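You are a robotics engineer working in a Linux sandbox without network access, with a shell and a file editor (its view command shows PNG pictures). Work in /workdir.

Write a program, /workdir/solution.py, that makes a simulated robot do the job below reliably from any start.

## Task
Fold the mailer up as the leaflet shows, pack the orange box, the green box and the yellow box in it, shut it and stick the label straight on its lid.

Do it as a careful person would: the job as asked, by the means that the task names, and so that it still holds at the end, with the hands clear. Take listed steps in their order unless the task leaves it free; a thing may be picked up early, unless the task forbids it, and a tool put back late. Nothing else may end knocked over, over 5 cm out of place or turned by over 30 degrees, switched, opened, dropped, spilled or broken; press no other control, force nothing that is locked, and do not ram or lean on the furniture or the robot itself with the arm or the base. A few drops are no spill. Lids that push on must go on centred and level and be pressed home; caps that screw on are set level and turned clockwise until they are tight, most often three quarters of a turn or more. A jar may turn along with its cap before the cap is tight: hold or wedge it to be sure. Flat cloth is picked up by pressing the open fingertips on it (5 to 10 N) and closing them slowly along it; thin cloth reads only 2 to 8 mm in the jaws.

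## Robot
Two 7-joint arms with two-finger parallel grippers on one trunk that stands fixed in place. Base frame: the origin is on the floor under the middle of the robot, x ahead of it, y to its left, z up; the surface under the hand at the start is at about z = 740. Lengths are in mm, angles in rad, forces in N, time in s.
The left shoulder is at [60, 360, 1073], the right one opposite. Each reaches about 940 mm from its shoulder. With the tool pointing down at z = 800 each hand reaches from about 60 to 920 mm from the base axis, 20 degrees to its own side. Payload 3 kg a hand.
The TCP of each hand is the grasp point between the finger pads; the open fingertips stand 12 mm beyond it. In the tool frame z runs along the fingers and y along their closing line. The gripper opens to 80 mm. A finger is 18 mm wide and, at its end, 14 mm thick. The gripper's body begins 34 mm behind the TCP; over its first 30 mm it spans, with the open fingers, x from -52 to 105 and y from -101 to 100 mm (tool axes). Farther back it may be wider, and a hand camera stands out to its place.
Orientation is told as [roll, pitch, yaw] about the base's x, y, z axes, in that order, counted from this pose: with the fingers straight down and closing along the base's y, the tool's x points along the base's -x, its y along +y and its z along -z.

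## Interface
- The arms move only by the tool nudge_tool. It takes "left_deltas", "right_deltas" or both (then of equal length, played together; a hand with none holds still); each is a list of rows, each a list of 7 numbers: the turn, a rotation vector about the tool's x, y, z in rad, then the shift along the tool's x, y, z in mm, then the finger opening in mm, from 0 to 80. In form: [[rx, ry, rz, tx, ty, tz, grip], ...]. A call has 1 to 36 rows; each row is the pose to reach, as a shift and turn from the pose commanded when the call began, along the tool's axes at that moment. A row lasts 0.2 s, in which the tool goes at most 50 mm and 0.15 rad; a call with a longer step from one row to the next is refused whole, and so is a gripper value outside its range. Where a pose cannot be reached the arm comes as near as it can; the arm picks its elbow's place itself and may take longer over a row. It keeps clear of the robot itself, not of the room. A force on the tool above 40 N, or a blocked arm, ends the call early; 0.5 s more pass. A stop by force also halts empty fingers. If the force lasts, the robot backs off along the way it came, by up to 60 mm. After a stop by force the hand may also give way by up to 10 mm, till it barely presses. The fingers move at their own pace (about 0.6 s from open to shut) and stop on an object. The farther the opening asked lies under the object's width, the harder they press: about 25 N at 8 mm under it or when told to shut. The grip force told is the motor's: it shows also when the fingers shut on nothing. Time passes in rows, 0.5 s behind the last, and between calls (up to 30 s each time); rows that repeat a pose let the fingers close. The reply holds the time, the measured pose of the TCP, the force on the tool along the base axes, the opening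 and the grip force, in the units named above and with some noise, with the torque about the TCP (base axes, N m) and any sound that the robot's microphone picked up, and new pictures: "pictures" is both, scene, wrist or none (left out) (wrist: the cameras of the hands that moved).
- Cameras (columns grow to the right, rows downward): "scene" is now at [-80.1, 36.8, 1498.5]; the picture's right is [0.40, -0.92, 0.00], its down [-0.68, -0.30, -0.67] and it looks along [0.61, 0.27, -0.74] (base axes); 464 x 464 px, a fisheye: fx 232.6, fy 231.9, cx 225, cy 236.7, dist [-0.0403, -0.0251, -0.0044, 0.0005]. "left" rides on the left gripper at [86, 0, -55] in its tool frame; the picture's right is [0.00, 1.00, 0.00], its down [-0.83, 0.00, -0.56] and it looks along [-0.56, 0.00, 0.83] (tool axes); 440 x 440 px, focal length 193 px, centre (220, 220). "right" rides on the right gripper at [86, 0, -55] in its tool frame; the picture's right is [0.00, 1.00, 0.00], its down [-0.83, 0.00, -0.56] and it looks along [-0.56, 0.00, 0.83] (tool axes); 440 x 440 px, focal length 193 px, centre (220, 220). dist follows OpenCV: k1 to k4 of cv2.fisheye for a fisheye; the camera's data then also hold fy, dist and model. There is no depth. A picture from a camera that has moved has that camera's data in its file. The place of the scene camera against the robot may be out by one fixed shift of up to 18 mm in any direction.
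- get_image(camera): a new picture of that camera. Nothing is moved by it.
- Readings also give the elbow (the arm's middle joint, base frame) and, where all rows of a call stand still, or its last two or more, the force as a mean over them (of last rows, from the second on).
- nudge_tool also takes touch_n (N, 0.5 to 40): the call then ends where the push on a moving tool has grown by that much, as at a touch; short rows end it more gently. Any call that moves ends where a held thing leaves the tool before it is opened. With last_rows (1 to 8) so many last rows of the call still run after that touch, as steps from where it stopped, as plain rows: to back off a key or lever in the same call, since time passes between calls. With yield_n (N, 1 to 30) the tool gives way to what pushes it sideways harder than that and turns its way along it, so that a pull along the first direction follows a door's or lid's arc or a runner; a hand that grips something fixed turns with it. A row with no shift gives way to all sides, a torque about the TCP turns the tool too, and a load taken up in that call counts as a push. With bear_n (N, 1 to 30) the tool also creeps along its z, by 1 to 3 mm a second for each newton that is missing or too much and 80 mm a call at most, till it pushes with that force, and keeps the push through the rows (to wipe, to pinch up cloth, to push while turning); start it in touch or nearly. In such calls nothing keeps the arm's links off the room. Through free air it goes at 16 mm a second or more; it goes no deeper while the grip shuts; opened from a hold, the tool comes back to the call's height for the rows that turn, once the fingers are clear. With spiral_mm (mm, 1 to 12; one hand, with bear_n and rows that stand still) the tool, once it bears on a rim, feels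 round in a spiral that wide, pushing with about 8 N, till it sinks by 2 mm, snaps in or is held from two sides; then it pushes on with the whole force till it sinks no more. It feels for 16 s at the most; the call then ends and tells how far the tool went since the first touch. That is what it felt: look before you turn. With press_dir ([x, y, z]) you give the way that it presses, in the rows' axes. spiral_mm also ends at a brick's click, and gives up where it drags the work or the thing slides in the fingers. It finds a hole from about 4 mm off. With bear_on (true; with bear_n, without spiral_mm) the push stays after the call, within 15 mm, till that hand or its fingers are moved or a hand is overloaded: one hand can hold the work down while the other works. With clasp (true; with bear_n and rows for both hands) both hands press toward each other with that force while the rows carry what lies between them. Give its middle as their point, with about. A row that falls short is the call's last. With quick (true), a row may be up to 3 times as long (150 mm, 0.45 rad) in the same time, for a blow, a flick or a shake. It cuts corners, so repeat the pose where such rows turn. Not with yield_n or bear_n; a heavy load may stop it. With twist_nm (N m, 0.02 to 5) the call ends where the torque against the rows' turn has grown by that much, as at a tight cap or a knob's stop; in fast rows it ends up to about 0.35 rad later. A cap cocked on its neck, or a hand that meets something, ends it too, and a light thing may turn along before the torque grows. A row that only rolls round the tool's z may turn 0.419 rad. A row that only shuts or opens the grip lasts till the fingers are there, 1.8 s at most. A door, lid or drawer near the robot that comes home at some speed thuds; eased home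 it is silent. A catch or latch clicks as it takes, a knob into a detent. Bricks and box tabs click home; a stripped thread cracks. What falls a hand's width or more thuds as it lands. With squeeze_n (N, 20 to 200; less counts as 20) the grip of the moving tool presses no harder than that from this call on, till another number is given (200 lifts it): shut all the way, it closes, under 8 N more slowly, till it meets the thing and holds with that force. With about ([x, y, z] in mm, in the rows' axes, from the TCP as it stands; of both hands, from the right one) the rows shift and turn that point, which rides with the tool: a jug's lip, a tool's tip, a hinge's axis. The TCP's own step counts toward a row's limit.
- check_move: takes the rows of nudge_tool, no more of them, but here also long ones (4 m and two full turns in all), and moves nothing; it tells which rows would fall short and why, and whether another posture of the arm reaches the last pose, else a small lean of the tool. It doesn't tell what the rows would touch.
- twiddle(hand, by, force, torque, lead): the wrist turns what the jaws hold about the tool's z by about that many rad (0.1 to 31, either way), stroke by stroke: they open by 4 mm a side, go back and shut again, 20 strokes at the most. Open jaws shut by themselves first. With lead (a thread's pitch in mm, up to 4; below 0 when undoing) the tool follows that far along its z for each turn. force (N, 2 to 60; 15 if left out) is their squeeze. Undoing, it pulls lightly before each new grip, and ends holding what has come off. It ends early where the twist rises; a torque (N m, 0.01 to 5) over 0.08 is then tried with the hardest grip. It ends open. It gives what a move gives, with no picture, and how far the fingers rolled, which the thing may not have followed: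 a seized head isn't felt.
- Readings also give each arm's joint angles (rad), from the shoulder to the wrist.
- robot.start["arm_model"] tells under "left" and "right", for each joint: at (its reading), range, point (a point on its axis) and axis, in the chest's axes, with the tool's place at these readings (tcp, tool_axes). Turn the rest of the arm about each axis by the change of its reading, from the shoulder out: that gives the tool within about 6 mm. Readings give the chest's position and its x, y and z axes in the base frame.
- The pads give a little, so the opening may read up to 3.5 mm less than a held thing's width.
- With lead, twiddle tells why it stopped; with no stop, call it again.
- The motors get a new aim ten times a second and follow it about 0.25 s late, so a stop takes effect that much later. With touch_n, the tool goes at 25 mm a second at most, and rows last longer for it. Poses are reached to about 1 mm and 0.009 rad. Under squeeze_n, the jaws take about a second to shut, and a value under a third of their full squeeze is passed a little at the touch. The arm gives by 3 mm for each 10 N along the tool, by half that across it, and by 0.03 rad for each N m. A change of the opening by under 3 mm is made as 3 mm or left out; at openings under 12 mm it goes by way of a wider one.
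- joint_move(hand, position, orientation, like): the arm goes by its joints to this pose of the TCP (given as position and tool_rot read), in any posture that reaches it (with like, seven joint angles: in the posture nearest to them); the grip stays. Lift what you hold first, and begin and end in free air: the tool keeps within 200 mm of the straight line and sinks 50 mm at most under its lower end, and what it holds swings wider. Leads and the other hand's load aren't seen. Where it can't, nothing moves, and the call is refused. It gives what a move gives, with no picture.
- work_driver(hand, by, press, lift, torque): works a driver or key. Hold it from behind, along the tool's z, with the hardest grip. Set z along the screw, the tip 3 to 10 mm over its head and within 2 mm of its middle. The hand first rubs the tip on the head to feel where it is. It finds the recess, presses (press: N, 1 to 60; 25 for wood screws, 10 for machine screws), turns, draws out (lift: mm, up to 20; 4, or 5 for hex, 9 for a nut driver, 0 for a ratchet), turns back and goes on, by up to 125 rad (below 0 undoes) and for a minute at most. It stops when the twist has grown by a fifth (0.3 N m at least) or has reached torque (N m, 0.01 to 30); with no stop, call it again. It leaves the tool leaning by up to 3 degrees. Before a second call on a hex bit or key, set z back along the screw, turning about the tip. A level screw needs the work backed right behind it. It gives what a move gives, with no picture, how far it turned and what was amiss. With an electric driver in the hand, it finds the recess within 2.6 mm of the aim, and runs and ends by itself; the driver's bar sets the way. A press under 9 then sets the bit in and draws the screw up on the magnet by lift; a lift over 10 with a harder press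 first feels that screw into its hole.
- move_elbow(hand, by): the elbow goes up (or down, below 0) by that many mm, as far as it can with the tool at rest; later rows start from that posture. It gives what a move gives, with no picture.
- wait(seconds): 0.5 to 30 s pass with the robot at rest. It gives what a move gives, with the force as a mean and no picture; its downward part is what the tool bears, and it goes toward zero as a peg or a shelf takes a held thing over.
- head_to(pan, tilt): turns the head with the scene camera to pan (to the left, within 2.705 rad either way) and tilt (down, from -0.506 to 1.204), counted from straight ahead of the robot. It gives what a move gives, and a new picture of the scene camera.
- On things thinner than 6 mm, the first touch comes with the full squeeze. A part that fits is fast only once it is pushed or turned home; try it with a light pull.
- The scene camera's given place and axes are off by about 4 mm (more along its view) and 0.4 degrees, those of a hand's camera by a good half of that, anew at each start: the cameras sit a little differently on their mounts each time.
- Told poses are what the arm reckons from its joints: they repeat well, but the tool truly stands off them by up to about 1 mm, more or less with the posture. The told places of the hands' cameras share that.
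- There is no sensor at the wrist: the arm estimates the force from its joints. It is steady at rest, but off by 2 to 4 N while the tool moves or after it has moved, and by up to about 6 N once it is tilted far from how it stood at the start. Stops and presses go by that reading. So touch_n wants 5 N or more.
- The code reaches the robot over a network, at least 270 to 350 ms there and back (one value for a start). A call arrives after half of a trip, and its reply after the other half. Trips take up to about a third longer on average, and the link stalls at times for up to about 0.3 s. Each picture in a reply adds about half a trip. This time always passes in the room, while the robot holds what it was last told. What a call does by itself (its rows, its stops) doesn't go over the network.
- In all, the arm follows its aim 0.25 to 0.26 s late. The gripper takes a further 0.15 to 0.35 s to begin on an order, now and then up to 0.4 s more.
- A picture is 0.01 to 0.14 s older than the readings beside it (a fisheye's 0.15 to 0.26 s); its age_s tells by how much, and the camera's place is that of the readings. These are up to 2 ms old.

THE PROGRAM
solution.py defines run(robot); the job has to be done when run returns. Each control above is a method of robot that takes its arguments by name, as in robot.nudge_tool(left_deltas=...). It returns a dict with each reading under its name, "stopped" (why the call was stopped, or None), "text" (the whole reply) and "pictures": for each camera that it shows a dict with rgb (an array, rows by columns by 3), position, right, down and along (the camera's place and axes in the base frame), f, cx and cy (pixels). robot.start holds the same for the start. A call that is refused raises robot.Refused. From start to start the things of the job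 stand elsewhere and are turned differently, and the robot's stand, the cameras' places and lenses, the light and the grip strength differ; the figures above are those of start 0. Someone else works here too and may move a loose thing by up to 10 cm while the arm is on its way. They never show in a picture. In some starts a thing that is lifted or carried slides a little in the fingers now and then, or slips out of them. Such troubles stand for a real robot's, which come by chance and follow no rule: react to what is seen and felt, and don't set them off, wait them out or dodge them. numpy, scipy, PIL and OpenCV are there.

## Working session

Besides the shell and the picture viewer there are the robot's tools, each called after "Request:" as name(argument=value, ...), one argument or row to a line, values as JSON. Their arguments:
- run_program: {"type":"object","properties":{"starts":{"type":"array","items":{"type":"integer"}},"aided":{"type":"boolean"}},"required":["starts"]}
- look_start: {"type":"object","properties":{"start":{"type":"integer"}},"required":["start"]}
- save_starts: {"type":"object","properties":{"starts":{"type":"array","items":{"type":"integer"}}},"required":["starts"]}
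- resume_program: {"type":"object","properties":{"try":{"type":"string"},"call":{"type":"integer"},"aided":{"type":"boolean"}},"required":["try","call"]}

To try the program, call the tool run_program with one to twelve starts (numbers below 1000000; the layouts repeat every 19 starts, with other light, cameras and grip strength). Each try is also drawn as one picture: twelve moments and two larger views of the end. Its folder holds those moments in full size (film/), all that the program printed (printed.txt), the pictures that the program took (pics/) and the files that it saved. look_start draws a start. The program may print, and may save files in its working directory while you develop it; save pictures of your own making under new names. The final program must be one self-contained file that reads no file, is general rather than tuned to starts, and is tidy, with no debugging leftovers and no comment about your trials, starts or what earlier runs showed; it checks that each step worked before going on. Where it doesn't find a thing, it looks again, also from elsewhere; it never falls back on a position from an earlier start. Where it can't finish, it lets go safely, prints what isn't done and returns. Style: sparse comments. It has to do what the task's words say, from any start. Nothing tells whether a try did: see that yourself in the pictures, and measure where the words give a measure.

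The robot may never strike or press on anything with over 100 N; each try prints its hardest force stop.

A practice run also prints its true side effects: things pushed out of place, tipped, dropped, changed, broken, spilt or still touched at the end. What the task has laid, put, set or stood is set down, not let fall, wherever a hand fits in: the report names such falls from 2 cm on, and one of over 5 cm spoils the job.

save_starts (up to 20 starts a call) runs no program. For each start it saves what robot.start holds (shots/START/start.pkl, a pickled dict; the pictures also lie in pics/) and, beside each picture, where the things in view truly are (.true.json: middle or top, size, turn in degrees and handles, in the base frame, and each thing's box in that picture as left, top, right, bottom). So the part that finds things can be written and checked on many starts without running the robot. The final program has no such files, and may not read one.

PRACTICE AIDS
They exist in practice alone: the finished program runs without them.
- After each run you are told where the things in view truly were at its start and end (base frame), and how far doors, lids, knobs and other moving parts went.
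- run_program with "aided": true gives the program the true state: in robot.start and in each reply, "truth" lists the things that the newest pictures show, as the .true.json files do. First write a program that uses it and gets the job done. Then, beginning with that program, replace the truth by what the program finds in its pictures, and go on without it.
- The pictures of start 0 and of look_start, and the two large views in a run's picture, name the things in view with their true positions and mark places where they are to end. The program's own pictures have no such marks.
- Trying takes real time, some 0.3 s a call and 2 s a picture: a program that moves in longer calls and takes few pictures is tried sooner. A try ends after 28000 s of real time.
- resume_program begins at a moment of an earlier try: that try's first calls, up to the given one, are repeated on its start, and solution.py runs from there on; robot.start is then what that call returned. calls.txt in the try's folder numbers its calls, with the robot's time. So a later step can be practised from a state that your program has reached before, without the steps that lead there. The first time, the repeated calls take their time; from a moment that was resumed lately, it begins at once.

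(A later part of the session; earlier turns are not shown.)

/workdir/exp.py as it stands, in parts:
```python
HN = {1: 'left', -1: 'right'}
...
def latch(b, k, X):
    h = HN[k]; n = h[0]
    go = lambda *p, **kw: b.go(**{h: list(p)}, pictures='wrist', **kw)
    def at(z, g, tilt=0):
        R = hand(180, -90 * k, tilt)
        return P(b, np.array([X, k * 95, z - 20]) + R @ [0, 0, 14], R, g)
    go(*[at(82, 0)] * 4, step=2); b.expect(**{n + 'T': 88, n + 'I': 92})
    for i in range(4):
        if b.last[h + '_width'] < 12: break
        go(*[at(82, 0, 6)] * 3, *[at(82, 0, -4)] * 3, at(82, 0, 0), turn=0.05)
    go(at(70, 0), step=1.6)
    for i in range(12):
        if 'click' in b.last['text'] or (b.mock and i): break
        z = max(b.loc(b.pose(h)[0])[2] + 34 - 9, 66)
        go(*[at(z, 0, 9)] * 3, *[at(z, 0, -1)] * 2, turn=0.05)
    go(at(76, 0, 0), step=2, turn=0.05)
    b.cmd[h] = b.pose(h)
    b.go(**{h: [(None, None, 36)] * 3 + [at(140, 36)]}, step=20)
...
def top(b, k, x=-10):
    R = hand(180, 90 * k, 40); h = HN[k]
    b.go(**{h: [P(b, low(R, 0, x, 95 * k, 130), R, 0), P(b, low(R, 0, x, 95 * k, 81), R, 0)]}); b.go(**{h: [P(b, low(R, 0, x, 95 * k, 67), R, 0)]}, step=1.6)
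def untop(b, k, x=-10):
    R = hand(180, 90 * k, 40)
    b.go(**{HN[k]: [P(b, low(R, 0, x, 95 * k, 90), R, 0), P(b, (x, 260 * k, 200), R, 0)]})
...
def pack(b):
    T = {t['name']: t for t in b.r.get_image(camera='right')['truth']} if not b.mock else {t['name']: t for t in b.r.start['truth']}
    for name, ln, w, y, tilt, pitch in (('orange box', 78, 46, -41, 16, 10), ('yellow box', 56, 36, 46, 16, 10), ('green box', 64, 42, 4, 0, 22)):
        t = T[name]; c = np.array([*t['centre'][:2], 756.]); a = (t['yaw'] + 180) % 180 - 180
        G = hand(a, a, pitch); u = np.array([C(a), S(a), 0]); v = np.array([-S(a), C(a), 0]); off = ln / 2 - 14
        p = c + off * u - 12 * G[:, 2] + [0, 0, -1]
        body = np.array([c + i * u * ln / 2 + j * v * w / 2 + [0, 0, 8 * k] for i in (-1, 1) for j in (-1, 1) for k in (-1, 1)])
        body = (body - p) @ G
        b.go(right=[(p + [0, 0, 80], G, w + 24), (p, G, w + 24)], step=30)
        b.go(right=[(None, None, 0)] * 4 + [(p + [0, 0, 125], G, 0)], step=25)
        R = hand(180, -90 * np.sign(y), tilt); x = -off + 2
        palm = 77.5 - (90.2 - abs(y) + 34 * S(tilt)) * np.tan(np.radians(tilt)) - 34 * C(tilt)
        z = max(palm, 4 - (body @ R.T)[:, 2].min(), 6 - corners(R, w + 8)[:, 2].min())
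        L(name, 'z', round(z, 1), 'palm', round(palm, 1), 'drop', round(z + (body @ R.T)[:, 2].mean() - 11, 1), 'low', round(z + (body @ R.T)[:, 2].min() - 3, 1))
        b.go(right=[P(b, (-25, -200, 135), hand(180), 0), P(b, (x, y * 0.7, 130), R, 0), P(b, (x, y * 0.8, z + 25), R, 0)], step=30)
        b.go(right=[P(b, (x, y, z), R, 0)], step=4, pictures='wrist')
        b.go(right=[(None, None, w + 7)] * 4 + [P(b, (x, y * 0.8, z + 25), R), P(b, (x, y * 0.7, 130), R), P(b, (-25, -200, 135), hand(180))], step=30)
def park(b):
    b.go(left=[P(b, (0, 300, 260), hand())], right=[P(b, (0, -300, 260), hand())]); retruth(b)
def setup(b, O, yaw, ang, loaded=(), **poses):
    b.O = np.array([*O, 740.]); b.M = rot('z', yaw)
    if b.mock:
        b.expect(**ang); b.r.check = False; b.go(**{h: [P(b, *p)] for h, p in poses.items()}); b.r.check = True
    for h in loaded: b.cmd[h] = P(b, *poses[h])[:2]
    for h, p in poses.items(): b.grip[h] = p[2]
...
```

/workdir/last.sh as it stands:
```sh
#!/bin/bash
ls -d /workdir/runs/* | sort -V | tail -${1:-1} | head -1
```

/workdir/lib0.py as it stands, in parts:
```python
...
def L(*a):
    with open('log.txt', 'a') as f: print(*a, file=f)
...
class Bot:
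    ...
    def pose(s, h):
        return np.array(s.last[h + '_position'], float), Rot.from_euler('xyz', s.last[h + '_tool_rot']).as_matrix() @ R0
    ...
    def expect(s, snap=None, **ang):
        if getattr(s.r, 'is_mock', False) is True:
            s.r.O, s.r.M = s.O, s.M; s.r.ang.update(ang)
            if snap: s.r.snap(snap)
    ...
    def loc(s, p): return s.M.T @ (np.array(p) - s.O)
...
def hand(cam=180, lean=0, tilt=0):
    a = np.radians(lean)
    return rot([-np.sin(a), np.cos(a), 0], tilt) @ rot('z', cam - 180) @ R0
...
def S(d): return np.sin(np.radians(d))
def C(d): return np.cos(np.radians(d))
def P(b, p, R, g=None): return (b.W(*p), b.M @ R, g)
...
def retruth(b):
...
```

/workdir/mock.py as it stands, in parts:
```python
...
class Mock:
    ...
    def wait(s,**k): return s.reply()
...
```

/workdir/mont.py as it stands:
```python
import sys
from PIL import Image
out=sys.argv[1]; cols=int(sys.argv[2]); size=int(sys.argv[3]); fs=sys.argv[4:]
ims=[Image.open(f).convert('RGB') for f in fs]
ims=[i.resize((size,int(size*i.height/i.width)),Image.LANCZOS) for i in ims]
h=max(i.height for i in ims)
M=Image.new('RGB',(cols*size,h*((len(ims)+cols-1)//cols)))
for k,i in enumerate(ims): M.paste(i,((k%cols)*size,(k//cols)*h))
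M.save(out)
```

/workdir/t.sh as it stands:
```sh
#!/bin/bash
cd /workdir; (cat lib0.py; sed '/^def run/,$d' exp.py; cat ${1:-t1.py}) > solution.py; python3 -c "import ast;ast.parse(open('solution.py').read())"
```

```bash
cd /workdir && cut -c1-170 $(./last.sh)/log.txt
```

```text
t=335 l(-8,93,92) e(1.9,0.9,6.6) F(1,-1,22) w0 r(-0,-264,20) e(-0.3,1.1,0.1) F(-1,-1,0) w0  
t=338 l(-8,93,92) e(1.9,1.1,6.6) F(2,-0,22) w0 r(0,-258,12) e(0.0,-2.7,0.1) F(1,-8,1) w0  
t=340 l(-8,94,92) e(2.1,2.5,6.5) F(2,2,21) w0 r(-0,-256,13) e(-0.4,-4.7,0.2) F(-2,-12,3) w0  
t=345 l(-8,95,92) e(2.3,3.6,6.5) F(3,5,19) w0 r(0,-226,71) e(0.2,-1.7,1.9) F(1,-5,6) w0  
     B=87.9 F=88.6 M=([510.0, 69.0, 741.0], -89.0, 0) lFE=90.1 lI=100.7 lO=90.4 lT=78.8 rBE=84.7 rFE=86.5 rI=45.6 rW=-4.2
t=350 l(-8,95,92) e(2.4,3.4,6.5) F(3,5,19) w0 r(-25,-163,92) e(0.4,0.3,-0.1) F(2,-1,-1) w0  
     F=88.7 M=([510.0, 69.0, 741.0], -89.0, 0) lBE=90.1 lFE=90.1 lI=100.7 lO=90.4 lT=78.8 lW=-3.7 rBE=84.7 rFE=86.5 rI=87.4 rO=15.6 rT=10.3
t=354 l(-8,95,92) e(2.4,3.1,6.5) F(3,4,20) w0 r(-25,-141,75) e(0.0,0.3,1.0) F(3,-0,-0) w70  
     F=88.7 M=([510.0, 69.0, 741.0], -89.0, 0) lBE=90.1 lFE=90.1 lI=100.7 lO=90.4 lT=78.8 lW=-3.7 rBE=84.7 rFE=86.5 rI=97.9 rO=35.4 rT=9.6 rW=-4.2
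t=357 l(-8,95,92) e(2.4,3.1,6.5) F(3,3,20) w0 r(-25,-89,81) e(-0.0,-0.5,0.7) F(1,-1,0) w42  
     F=88.7 M=([510.0, 68.0, 741.0], -89.0, 0) lBE=90.1 lFE=90.1 lI=100.7 lO=90.4 lT=78.8 lW=-3.7 rBE=88.9 rFE=89.0 rI=95.8 rO=83.6 rT=7.5 rW=-4.2
t=360 l(-8,95,92) e(2.4,3.0,6.6) F(3,3,20) w0 r(-25,-79,48) e(-0.4,0.7,0.7) F(-2,0,3) w43  
     B=88.0 F=88.7 M=([510.0, 68.0, 741.0], -89.0, 0) lFE=90.1 lI=100.7 lO=90.4 lT=78.8 rBE=89.5 rFE=89.5 rI=134.4 rO=89.1 rT=9.0
t=363 l(-8,93,92) e(2.4,1.1,6.7) F(2,0,19) w0 r(-25,-86,48) e(-0.1,3.2,0.9) F(-1,7,1) w26  
     F=88.7 M=([510.0, 66.0, 741.0], -89.0, 0) lFE=90.0 lI=100.7 lO=90.3 lT=78.9 rBE=90.1 rFE=90.1 rI=137.8 rO=90.4 rT=17.6
t=365 l(-8,93,92) e(2.4,0.7,6.7) F(3,-0,20) w0 r(-26,-94,48) e(-0.5,0.8,0.1) F(-2,3,0) w9  
     B=88.1 F=88.8 M=([510.0, 66.0, 742.0], -89.0, 0) lFE=89.9 lI=100.7 lO=90.3 lT=79.1 rBE=90.0 rFE=90.0 rI=124.3 rO=90.4 rT=54.0
t=368 l(-8,93,92) e(2.4,0.8,6.8) F(4,-0,19) w0 r(-25,-94,47) e(-0.4,0.6,11.3) F(-10,-6,26) w9  
     F=88.8 M=([510.0, 66.0, 741.0], -89.0, 0) lFE=89.7 lI=100.7 lO=90.1 lT=79.1 rBE=90.0 rFE=90.0 rI=120.1 rO=90.4 rT=59.5
t=371 l(-8,93,92) e(2.4,0.8,6.7) F(3,-0,19) w0 r(-25,-95,46) e(-0.0,0.2,7.6) F(-4,-3,15) w9  
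     B=88.2 F=88.8 M=([510.0, 66.0, 741.0], -89.0, 0) lFE=89.8 lI=100.6 lO=90.2 lT=79.1 rBE=90.0 rFE=90.0 rI=119.3 rO=90.3 rT=60.4
t=374 l(-8,93,92) e(2.4,0.8,6.7) F(3,-0,19) w0 r(-25,-94,45) e(0.2,0.5,8.4) F(-6,-5,17) w9  
     B=88.2 F=88.9 M=([510.0, 66.0, 741.0], -89.0, 0) lFE=89.9 lI=100.6 lO=90.3 lT=79.1 rBE=90.0 rFE=90.0 rI=119.3 rO=90.3 rT=60.3
t=378 l(-8,93,92) e(2.4,0.8,6.7) F(4,-0,19) w0 r(-25,-94,45) e(0.4,0.5,8.9) F(-6,-6,19) w9  
     B=88.2 F=88.9 M=([510.0, 66.0, 741.0], -89.0, 0) lFE=89.9 lI=100.6 lO=90.3 lT=79.1 rBE=90.0 rFE=90.0 rI=119.0 rO=90.3 rT=60.7
t=381 l(-8,93,92) e(2.4,0.9,6.7) F(4,-0,19) w0 r(-24,-94,45) e(0.6,0.6,8.9) F(-7,-5,20) w9  
     B=88.2 F=88.9 M=([510.0, 66.0, 741.0], -89.0, 0) lFE=89.9 lI=100.6 lO=90.3 lT=79.1 rBE=90.0 rFE=90.0 rI=118.7 rO=90.3 rT=61.0
t=384 l(-8,93,92) e(2.4,0.9,6.7) F(3,0,19) w0 r(-24,-94,45) e(0.7,0.6,9.0) F(-3,-3,17) w9  
     B=88.3 F=88.9 M=([510.0, 66.0, 741.0], -89.0, 0) lFE=90.0 lI=100.6 lO=90.3 lT=79.1 rBE=89.9 rFE=89.9 rI=118.2 rO=90.3 rT=61.5
t=388 l(-8,93,92) e(2.4,1.0,6.7) F(4,0,19) w0 r(-24,-94,45) e(0.9,0.4,8.6) F(-4,-4,16) w9  
     B=88.3 F=88.9 M=([510.0, 66.0, 741.0], -89.0, 0) lFE=90.0 lI=100.6 lO=90.3 lT=79.1 rBE=89.9 rFE=89.9 rI=117.9 rO=90.3 rT=61.8
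t=391 l(-8,93,92) e(2.4,1.1,6.7) F(3,0,19) w0 r(-24,-94,45) e(1.1,0.4,9.0) F(-4,-5,21) w9  
     B=88.3 F=88.9 M=([510.0, 66.0, 741.0], -89.0, 0) lFE=90.0 lI=100.6 lO=90.3 lT=79.1 rBE=89.8 rFE=89.8 rI=117.2 rO=90.3 rT=62.6
t=394 l(-8,93,92) e(2.4,1.1,6.7) F(3,1,19) w0 r(-24,-94,45) e(1.2,0.4,8.9) F(-3,-4,19) w9  
     B=88.3 F=88.9 M=([510.0, 66.0, 741.0], -89.0, 0) lFE=90.0 lI=100.5 lO=90.3 lT=79.1 rBE=89.8 rFE=89.8 rI=116.0 rO=90.2 rT=63.9
t=398 l(-8,93,92) e(2.4,1.2,6.7) F(3,1,19) w0 r(-24,-94,44) e(1.3,0.4,8.8) F(-5,-4,22) w9  
     B=88.3 F=88.9 M=([510.0, 66.0, 741.0], -89.0, 0) lFE=90.0 lI=100.5 lO=90.3 lT=79.1 rBE=89.8 rFE=89.7 rI=114.8 rO=90.2 rT=65.0
t=401 l(-8,93,92) e(2.4,1.2,6.7) F(3,1,19) w0 r(-24,-94,44) e(1.4,0.4,8.9) F(-4,-4,21) w9  
     B=88.3 F=88.9 M=([510.0, 66.0, 741.0], -89.0, 0) lFE=90.0 lI=100.5 lO=90.3 lT=79.1 rBE=89.7 rFE=89.7 rI=113.6 rO=90.1 rT=66.3
t=404 l(-8,93,92) e(2.4,1.2,6.7) F(3,1,19) w0 r(-24,-94,44) e(1.4,0.4,8.9) F(-4,-5,22) w9  
     B=88.4 F=89.0 M=([510.0, 66.0, 741.0], -89.0, 0) lFE=90.0 lI=100.5 lO=90.3 lT=79.2 rBE=89.6 rFE=89.6 rI=112.2 rO=90.1 rT=67.8
t=408 l(-8,93,92) e(2.4,1.3,6.7) F(3,1,19) w0 r(-24,-94,44) e(1.5,0.4,8.8) F(-4,-5,18) w9  
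     B=88.4 F=89.0 M=([510.0, 66.0, 741.0], -89.0, 0) lFE=90.0 lI=100.5 lO=90.3 lT=79.2 rBE=89.6 rFE=89.6 rI=110.5 rO=90.0 rT=69.5
t=410 l(-8,93,92) e(2.4,1.2,6.6) F(3,1,19) w0 r(-24,-94,44) e(1.0,0.6,2.0) F(0,-0,3) w9  
     B=88.4 F=89.0 M=([510.0, 66.0, 741.0], -89.0, 0) lFE=90.0 lI=100.5 lO=90.3 lT=79.2 rBE=89.6 rFE=89.6 rI=110.3 rO=90.0 rT=69.7
t=413 l(-8,93,92) e(2.4,1.0,6.6) F(3,1,19) w0 r(-26,-95,104) e(-1.1,-0.3,-2.0) F(-1,-1,-1) w36  
t=416 l(-9,259,200) e(0.9,-0.9,-0.4) F(2,-1,-0) w0 r(-25,-95,104) e(-0.3,-0.1,-1.8) F(-1,-1,-0) w36  
t=418 l(2,299,260) e(2.2,-0.6,0.4) F(-0,0,-1) w0 r(0,-299,260) e(0.2,1.1,-0.2) F(0,-1,-1) w36  
frame [509.3  66.  740. ] 0.9
     M=([509.0, 66.0, 741.0], -89.0, 0) lI=100.5 lO=89.7 lT=78.8 lW=-3.8 rFE=86.7 rI=75.3 rO=51.4 rT=40.3 rW=-4.1
t=424 l(4,298,260) e(2.0,-0.9,0.4) F(1,-1,-1) w0 r(69,-368,38) e(0.0,0.0,0.0) F(-0,-1,2) w70 stopped in row 18 (right hand): the force on the tool passed its limit ['stop
```

```bash
cd /workdir && sed -n 108,116p runs/049_start0/calls.txt | tr '\n' ';'; cat > t1.py <<'E'
def run(robot):
    b = Bot(robot)
    setup(b, (506.5, 64.9), -0.1, {}); b.grip = {'left': 0, 'right': 0}
    b.cmd['left'] = (b.cmd['left'][0] - [2.4, 0.7, 6.7], hand(180, 90, 40))
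    k = -1; X = -25
    go = lambda *p, **kw: b.go(right=list(p), pictures='wrist', **kw)
    def at(z, tilt=0, piv=20):
        R = hand(180, -90 * k, tilt)
        return P(b, np.array([X, k * 95, z - piv]) + R @ [0, 0, 34 - piv], R, 0)
    go(at(71), step=1.6)
    for z, hi, lo, piv in ((70, 9, -1, 20), (70, 6, -4, 0), (70, 6, -6, 20), (68, 6, -4, 0), (68, 9, -1, 20)):
        L('---', z, hi, lo, piv)
        go(at(z, hi, piv), turn=0.05); go(at(z, lo, piv), turn=0.05)
E
./t.sh
```

```text
108 357.4 s nudge_tool;109 360.4 s nudge_tool;110 362.6 s nudge_tool;111 365.1 s nudge_tool;112 367.8 s nudge_tool;113 371.1 s nudge_tool;114 374.5 s nudge_tool;115 377.7 s nudge_tool;116 381.0 s nudge_tool;
```

Request:
resume_program(
  try="049_start0",
  call=111,
  aided=true,
)

```text
start 0: the program ran to its end; ended at 388 s after 11 calls; force stops 0; side effects: sk box right side is still touched; sk box right inner is still touched; sk box left roll is still touched; sk box right roll is still touched; picture: runs/050_start0/film.png
truly, at the start (base frame, mm): mailer middle [523.0, 65.0, 741.0], turned -95.0 degrees; orange box middle [584.0, -273.0, 756.0], turned -84.0 degrees; mailer inside top [527.0, 64.0, 743.0], turned -95.0 degrees; green box middle [668.0, -269.0, 756.0], turned -91.0 degrees; yellow box middle [752.0, -264.0, 756.0], turned -85.0 degrees; label middle [661.0, 444.0, 815.0], turned -91.0 degrees; mailer left back ear middle [629.0, 179.0, 741.0], turned to 0.0 degrees (shut 90.0, open 0.0); mailer left outer wall middle [534.0, 199.0, 741.0], turned to 0.0 degrees (shut 90.0, open 0.0); mailer left wall top middle [537.0, 239.0, 741.0], turned to 0.0 degrees (shut 90.0, open 0.0); mailer left inner wall middle [540.0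, 278.0, 741.0], turned to 0.0 degrees (shut 90.0, open 0.0); mailer left lid wing middle [726.0, 163.0, 741.0], turned to 0.0 degrees (shut 90.0, open 0.0); mailer right inner wall middle [506.0, -149.0, 741.0], turned to 0.0 degrees (shut 90.0, open 0.0); mailer back wall middle [621.0, 57.0, 741.0], turned to -0.0 degrees (shut 90.0, open 0.0); service kit board middle [669.0, -268.0, 744.0], turned -87.0 degrees; mailer left front ear middle [437.0, 195.0, 741.0], turned to -0.0 degrees (shut 90.0, open 0.0); mailer right wall top middle [509.0, -110.0, 741.0], turned to 0.0 degrees (shut 90.0, open 0.0)
truly, at the end (base frame, mm): mailer middle [510.0, 66.0, 741.0], turned -89.0 degrees; orange box middle [584.0, -273.0, 756.0], turned -84.0 degrees; mailer inside top [514.0, 66.0, 743.0], turned -89.0 degrees; green box middle [668.0, -269.0, 756.0], turned -91.0 degrees; yellow box middle [752.0, -264.0, 756.0], turned -85.0 degrees; label middle [661.0, 444.0, 815.0], turned -91.0 degrees; mailer right front ear middle [478.0, -30.0, 777.0], turned to 89.6 degrees (shut 90.0, open 0.0); mailer left wall top middle [508.0, 160.0, 815.0], turned to 79.1 degrees (shut 90.0, open 0.0); mailer right inner wall middle [512.0, -26.0, 779.0], turned to 96.3 degrees (shut 90.0, open 0.0); mailer right outer wall middle [512.0, -33.0, 778.0], turned to 89.7 degrees (shut 90.0, open 0.0); mailer right wall top middle [512.0, -29.0, 815.0], turned to 84.1 degrees (shut 90.0, open 0.0); mailer left inner wall middle [509.0, 157.0, 780.0], turned to 100.6 degrees (shut 90.0, open 0.0); mailer left outer wall middle [508.0, 164.0, 778.0], turned to 90.3 degrees (shut 90.0, open 0.0); mailer left front ear middle [474.0, 160.0, 777.0], turned to 89.9 degrees (shut 90.0,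 open 0.0); mailer right back ear middle [546.0, -29.0, 777.0], turned to 89.6 degrees (shut 90.0, open 0.0); mailer left lid wing middle [575.0, 181.0, 874.0], turned to -3.8 degrees (shut 90.0, open 0.0)
truly, parts that move: mailer left back ear turns from 90 (shut) to 0 (open) degrees: 0 at the start, 0 to 90.1 on the way, 90 at the end; mailer left outer wall turns from 90 (shut) to 0 (open) degrees: 0 at the start, 0 to 90.4 on the way, 90.3 at the end; mailer left wall top turns from 90 (shut) to 0 (open) degrees: 0 at the start, 0 to 79.1 on the way, 79.1 at the end; mailer left inner wall turns from 90 (shut) to 0 (open) degrees: 0 at the start, 0 to 100.8 on the way, 100.6 at the end; mailer left lid wing turns from 90 (shut) to 0 (open) degrees: 0 at the start, -3.8 to 0 on the way, -3.8 at the end; mailer right inner wall turns from 90 (shut) to 0 (open) degrees: 0 at the start, 0 to 137.8 on the way, 96.3 at the end; mailer back wall turns from 90 (shut) to 0 (open) degrees: -0 at the start, -0 to 87.8 on the way, 87.8 at the end; mailer left front ear turns from 90 (shut) to 0 (open) degrees: -0 at the start, -0 to 90.1 on the way, 89.9 at the end
```

```bash
cd /workdir && cut -c1-170 $(./last.sh)/log.txt | sed 's/^t=\([0-9]*\) l.* w0 r/t=\1 r/'
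```

```text
t=368 r(-25,-94,47) e(-0.4,0.6,10.3) F(-12,-2,24) w9  
     M=([510.0, 66.0, 741.0], -89.0, 0) lFE=89.7 lI=100.7 lO=90.1 lT=79.1 lW=-3.7 rBE=90.0 rFE=90.0 rI=120.1 rO=90.4 rT=59.5
--- 70 9 -1 20
t=370 r(-25,-94,47) e(0.1,2.9,10.4) F(-11,1,22) w11  
     M=([510.0, 66.0, 741.0], -89.0, 0) lFE=89.6 lI=100.6 lO=90.0 lT=79.1 lW=-3.7 rBE=90.0 rFE=90.0 rI=119.2 rO=90.3 rT=60.4
t=372 r(-25,-95,46) e(0.3,0.2,9.6) F(-8,-3,24) w9  
     M=([510.0, 66.0, 741.0], -89.0, 0) lFE=89.7 lI=100.6 lO=90.1 lT=79.1 lW=-3.7 rBE=90.0 rFE=90.0 rI=119.1 rO=90.3 rT=60.6
--- 70 6 -4 0
t=373 r(-25,-95,45) e(0.5,4.0,9.0) F(-7,6,19) w10  
     M=([510.0, 66.0, 741.0], -89.0, 0) lFE=89.7 lI=100.6 lO=90.1 lT=79.1 lW=-3.7 rBE=90.0 rFE=90.0 rI=118.8 rO=90.3 rT=60.9
t=375 r(-24,-95,45) e(0.9,-1.9,8.8) F(-9,-7,21) w9  
     M=([510.0, 66.0, 741.0], -89.0, 0) lFE=89.7 lI=100.6 lO=90.1 lT=79.1 lW=-3.7 rBE=90.0 rFE=90.0 rI=119.1 rO=90.3 rT=60.6
--- 70 6 -6 20
t=377 r(-24,-94,44) e(0.9,2.1,8.3) F(-6,-0,17) w10  
     M=([510.0, 66.0, 741.0], -89.0, 0) lFE=89.8 lI=100.6 lO=90.2 lT=79.1 lW=-3.8 rBE=89.9 rFE=90.0 rI=109.8 rO=90.3 rT=70.2
t=379 r(-24,-95,45) e(1.0,-1.1,8.6) F(-4,-3,19) w10  
     M=([510.0, 66.0, 741.0], -89.0, 0) lFE=89.8 lI=100.6 lO=90.2 lT=79.1 lW=-3.8 rBE=89.8 rFE=89.8 rI=117.3 rO=90.3 rT=62.4
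--- 68 6 -4 0
t=381 r(-24,-94,44) e(1.1,4.2,9.7) F(-8,4,22) w10  
     M=([510.0, 66.0, 741.0], -89.0, 0) lFE=89.7 lI=100.6 lO=90.1 lT=79.1 lW=-3.8 rBE=90.0 rFE=90.0 rI=104.4 rO=90.3 rT=75.8
t=383 r(-24,-95,44) e(1.1,-2.0,9.4) F(-7,-7,24) w10  
     M=([510.0, 66.0, 741.0], -89.0, 0) lFE=89.8 lI=100.6 lO=90.2 lT=79.1 lW=-3.8 rBE=89.6 rFE=89.6 rI=106.0 rO=89.9 rT=74.2
--- 68 9 -1 20
t=386 r(-24,-94,43) e(1.2,2.8,8.6) F(-6,1,19) w11  ['heard: click, click']
     M=([510.0, 66.0, 741.0], -89.0, 0) lFE=89.8 lI=100.6 lO=90.2 lT=79.1 lW=-3.8 rBE=90.0 rFE=90.0 rI=96.4 rO=90.3 rT=84.0
t=387 r(-24,-95,42) e(1.4,0.0,8.5) F(-4,-2,20) w10  
     M=([510.0, 66.0, 741.0], -89.0, 0) lFE=89.9 lI=100.6 lO=90.3 lT=79.1 lW=-3.8 rBE=89.6 rFE=89.6 rI=96.3 rO=89.7 rT=84.1
```

```bash
cd /workdir && ls runs/049_start0/pics | tail -4; tail -4 runs/049_start0/calls.txt; python3 mont.py v/a.png 3 464 runs/049_start0/pics/$(ls runs/049_start0/pics | grep png | tail -1) runs/049_start0/film/{09,11}*.png
```

```text
171_scene.json
171_scene.png
172_right.json
172_right.png
128 418.1 s nudge_tool
129 418.5 s get_image
130 419.0 s get_image
131 423.9 s nudge_tool
```

View /workdir/runs/049_start0/film.png

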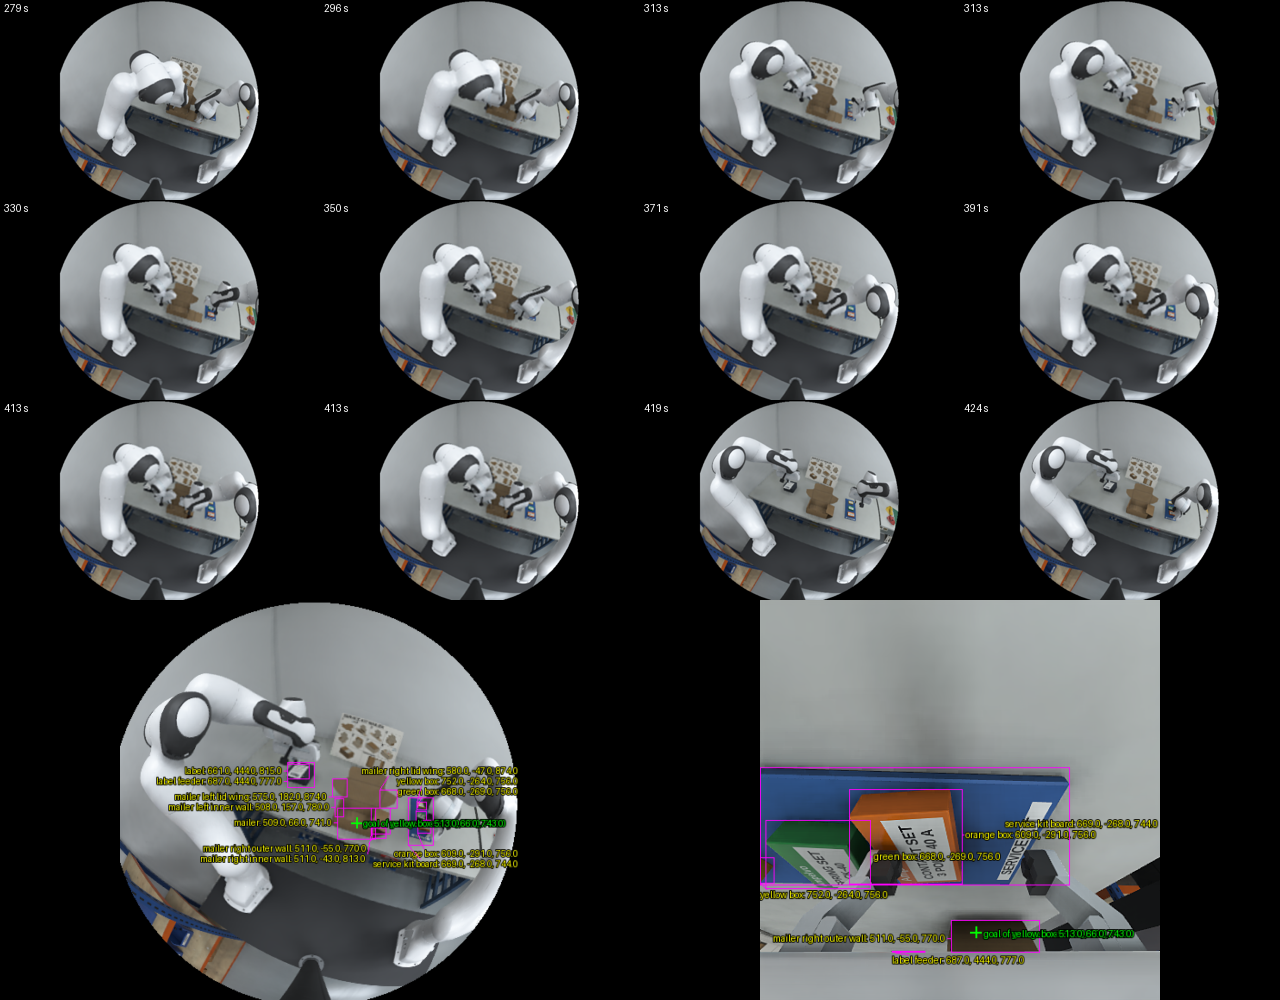

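```bash
cd /workdir
python3 - <<'E'
s=open('exp.py').read()
s=s.replace("""    for i in range(12):
        if 'click' in b.last['text'] or (b.mock and i): break
        z = max(b.loc(b.pose(h)[0])[2] + 34 - 9, 66)
        go(*[at(z, 0, 9)] * 3, *[at(z, 0, -1)] * 2, turn=0.05)""","""    for i in range(20):
        if 'click' in b.last['text'] or (b.mock and i): break
        z = max(b.loc(b.pose(h)[0])[2] + 34 - 10.3, 65)
        go(*[at(z, 0, 8)] * 3, *[at(z, 0, -3)] * 2, turn=0.05)""")
s=s.replace("""        t = T[name]; c = np.array([*t['centre'][:2], 756.]); a = (t['yaw'] + 180) % 180 - 180
        G = hand(a, a, pitch); u = np.array([C(a), S(a), 0]); v = np.array([-S(a), C(a), 0]); off = ln / 2 - 14
        p = c + off * u - 12 * G[:, 2] + [0, 0, -1]
""","""        for hover in (90, 45, 22):
            t = T[name]; c = np.array([*t['centre'][:2], 756.]); a = (t['yaw'] + 180) % 180 - 180
            G = hand(a, a, pitch); u = np.array([C(a), S(a), 0]); v = np.array([-S(a), C(a), 0]); off = ln / 2 - 14
            p = c + off * u - 12 * G[:, 2] + [0, 0, -1]
            r = b.go(right=[(p + [0, 0, hover], G, w + 14)], step=30, pictures='wrist'); T.update({t['name']: t for t in r['truth']}); L(hover, T[name]['centre'])
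""")
s=s.replace("b.go(right=[(p + [0, 0, 80], G, w + 24), (p, G, w + 24)], step=30)","b.go(right=[(p, G, w + 14)], step=5)")
z=s.index('def park')
s=s[:z]+'''def crease(b, k, top_deg=155):
    h = HN[k]; n = h[0]; R = hand(-90 * k, 90 * k, 80); xh = 66
    go = lambda *p, **kw: b.go(**{h: list(p)}, pictures='both', **kw)
    def tip(x, y, g): return P(b, np.array([x + g / 2, k * y, 145]) - R @ [0, 0, 12], R, g)
    def at(W, g=None):
        d = np.interp(W, [0, 90, 150], [48, 46, 42]); x = xh - d * S(W) + 1.5 * C(W) + np.interp(W, [80, 100], [14, 0])
        return tip(x, 87.5 + d * C(W) + 1.5 * S(W), g or xh + 2 - x)
    go(tip(xh + 40, 220, 60), tip(xh + 40, 135, 60), step=25)
    go(*[at(t, 60) for t in range(0, 61, 10)]); b.expect('w60', **{n + 'W': 60})
    go(*[at(t, 60) for t in range(70, 111, 10)]); b.expect('w110', **{n + 'W': 110})
    go(*[at(t) for t in range(115, top_deg + 1, 5)], step=4); b.expect('w155', **{n + 'W': top_deg})
    b.r.wait(seconds=4)
    x = xh - 42
    go(*[at(t) for t in range(top_deg - 10, 114, -10)], tip(x, 85, 60), tip(x, 130, 60), tip(x, 220, 60), step=15); b.expect(**{n + 'W': 92})
def tuck(b):
    R = hand(-90)
    go = lambda *p, **kw: b.go(right=list(p), pictures='scene', **kw)
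    def at(x, z, g): return P(b, (x, 0, z - 34), R, g)
    go(P(b, (0, -200, 300), R, 80), at(70, 330, 80), at(70, 290, 80)); b.expect('t0')
    go(at(70, 275, 30), at(20, 270, 30), step=10); b.expect('t1', lid=12)
    go(at(20, 251, 30), step=3)
    go(at(20, 251, 80), at(20, 251, 80), at(22, 240, 80), step=3); b.expect('t2', lid=-4, tuck=40)
    go(at(40, 215, 80), step=5)
    go(at(52, 197, 80), step=5); b.expect('t3', lid=-10, tuck=98)
    go(at(55, 250, 80), at(55, 310, 80), step=10); b.expect('t4', lid=-3, tuck=52)
'''+s[z:]
open('exp.py','w').write(s)
E
cat > t1.py <<'E'
def run(robot):
    b = Bot(robot)
    setup(b, (510, 66), 0.9, dict(F=89, B=88, rW=-4, lW=-4, lO=90, lT=80, lI=100, rO=90, rT=80, rI=100, lFE=90, lBE=90, rFE=90, rBE=90), left=((-10, 92, 92), hand(180, 90, 40), 0), right=((-25, -95, 44), hand(), 0))
    b.go(right=[(None, None, 36)] * 3 + [P(b, (-25, -95, 110), hand(), 36)], step=20); untop(b, 1)
    park(b); pack(b); park(b)
    top(b, 1, -20); crease(b, -1); untop(b, 1, -20); retruth(b)
    top(b, -1, -30); crease(b, 1); untop(b, -1, -30); park(b)
    tuck(b)
E
./t.sh; python3 mock.py 0 | cut -c1-200 | tail -40
```

```text
2  rbody/rT:0.9 rbody/rI:2.4 rbody/rO:3.6
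90 [584.0, -273.0, 756.0]
45 [584.0, -273.0, 756.0]
22 [584.0, -273.0, 756.0]
orange box z 39.2 palm 28.0 drop 13.4 low 1.0
90 [752.0, -264.0, 756.0]
45 [752.0, -264.0, 756.0]
22 [752.0, -264.0, 756.0]
yellow box z 34.1 palm 29.5 drop 10.2 low 1.0
19  rbody/lT:5.4
20  rbody/lT:5.4
90 [668.0, -269.0, 756.0]
45 [668.0, -269.0, 756.0]
22 [668.0, -269.0, 756.0]
green box z 43.5 palm 43.5 drop 14.7 low 3.3
27  rbody/lT:0.4 rbody/rT:0.4 rbody/lI:1.9 rbody/rI:1.9 rbody/lO:3.1 rbody/rO:5.9
28  rbody/lT:0.4 rbody/rT:0.4 rbody/lI:1.9 rbody/rI:1.9 rbody/lO:3.1 rbody/rO:5.9
31  lfing+/lT:-9.2 lfing+/lI:-5.5 lfing+/lO:-5.2
33  rfing-/rW:-9.9 rbody/rW:5.5
34  rfing-/rW:-15.6 rbody/rW:-3.3
35  rfing-/rW:-28.5 rbody/rW:3.2 rbody/lid:4.6
39  rfing-/rT:-9.2 rfing-/rI:-5.5 rfing-/rO:-5.2
41  lfing+/lW:-9.9 lbody/lW:5.5
42  lfing+/lW:-15.6 lbody/lW:-3.3
43  lfing+/lW:-28.5 lbody/lW:3.2 lbody/lid:4.6
48  rfing-/tuck:-12.0
49  rfing-/tuck:-7.4 rbody/tuck:-6.4 rblock/tuck:3.6
50  rbody/tuck:-17.4 rblock/tuck:-7.4
51  rbody/tuck:-33.9 rblock/tuck:-18.6 rfing-/tuck:-13.0 rfing-/lid:-8.3 rcam/tuck:-4.6 rstalk/tuck:2.4
52  rbody/tuck:-51.9 rblock/tuck:-24.2 rcam/tuck:-8.5 rstalk/tuck:-5.8 rbody/lid:3.5
```

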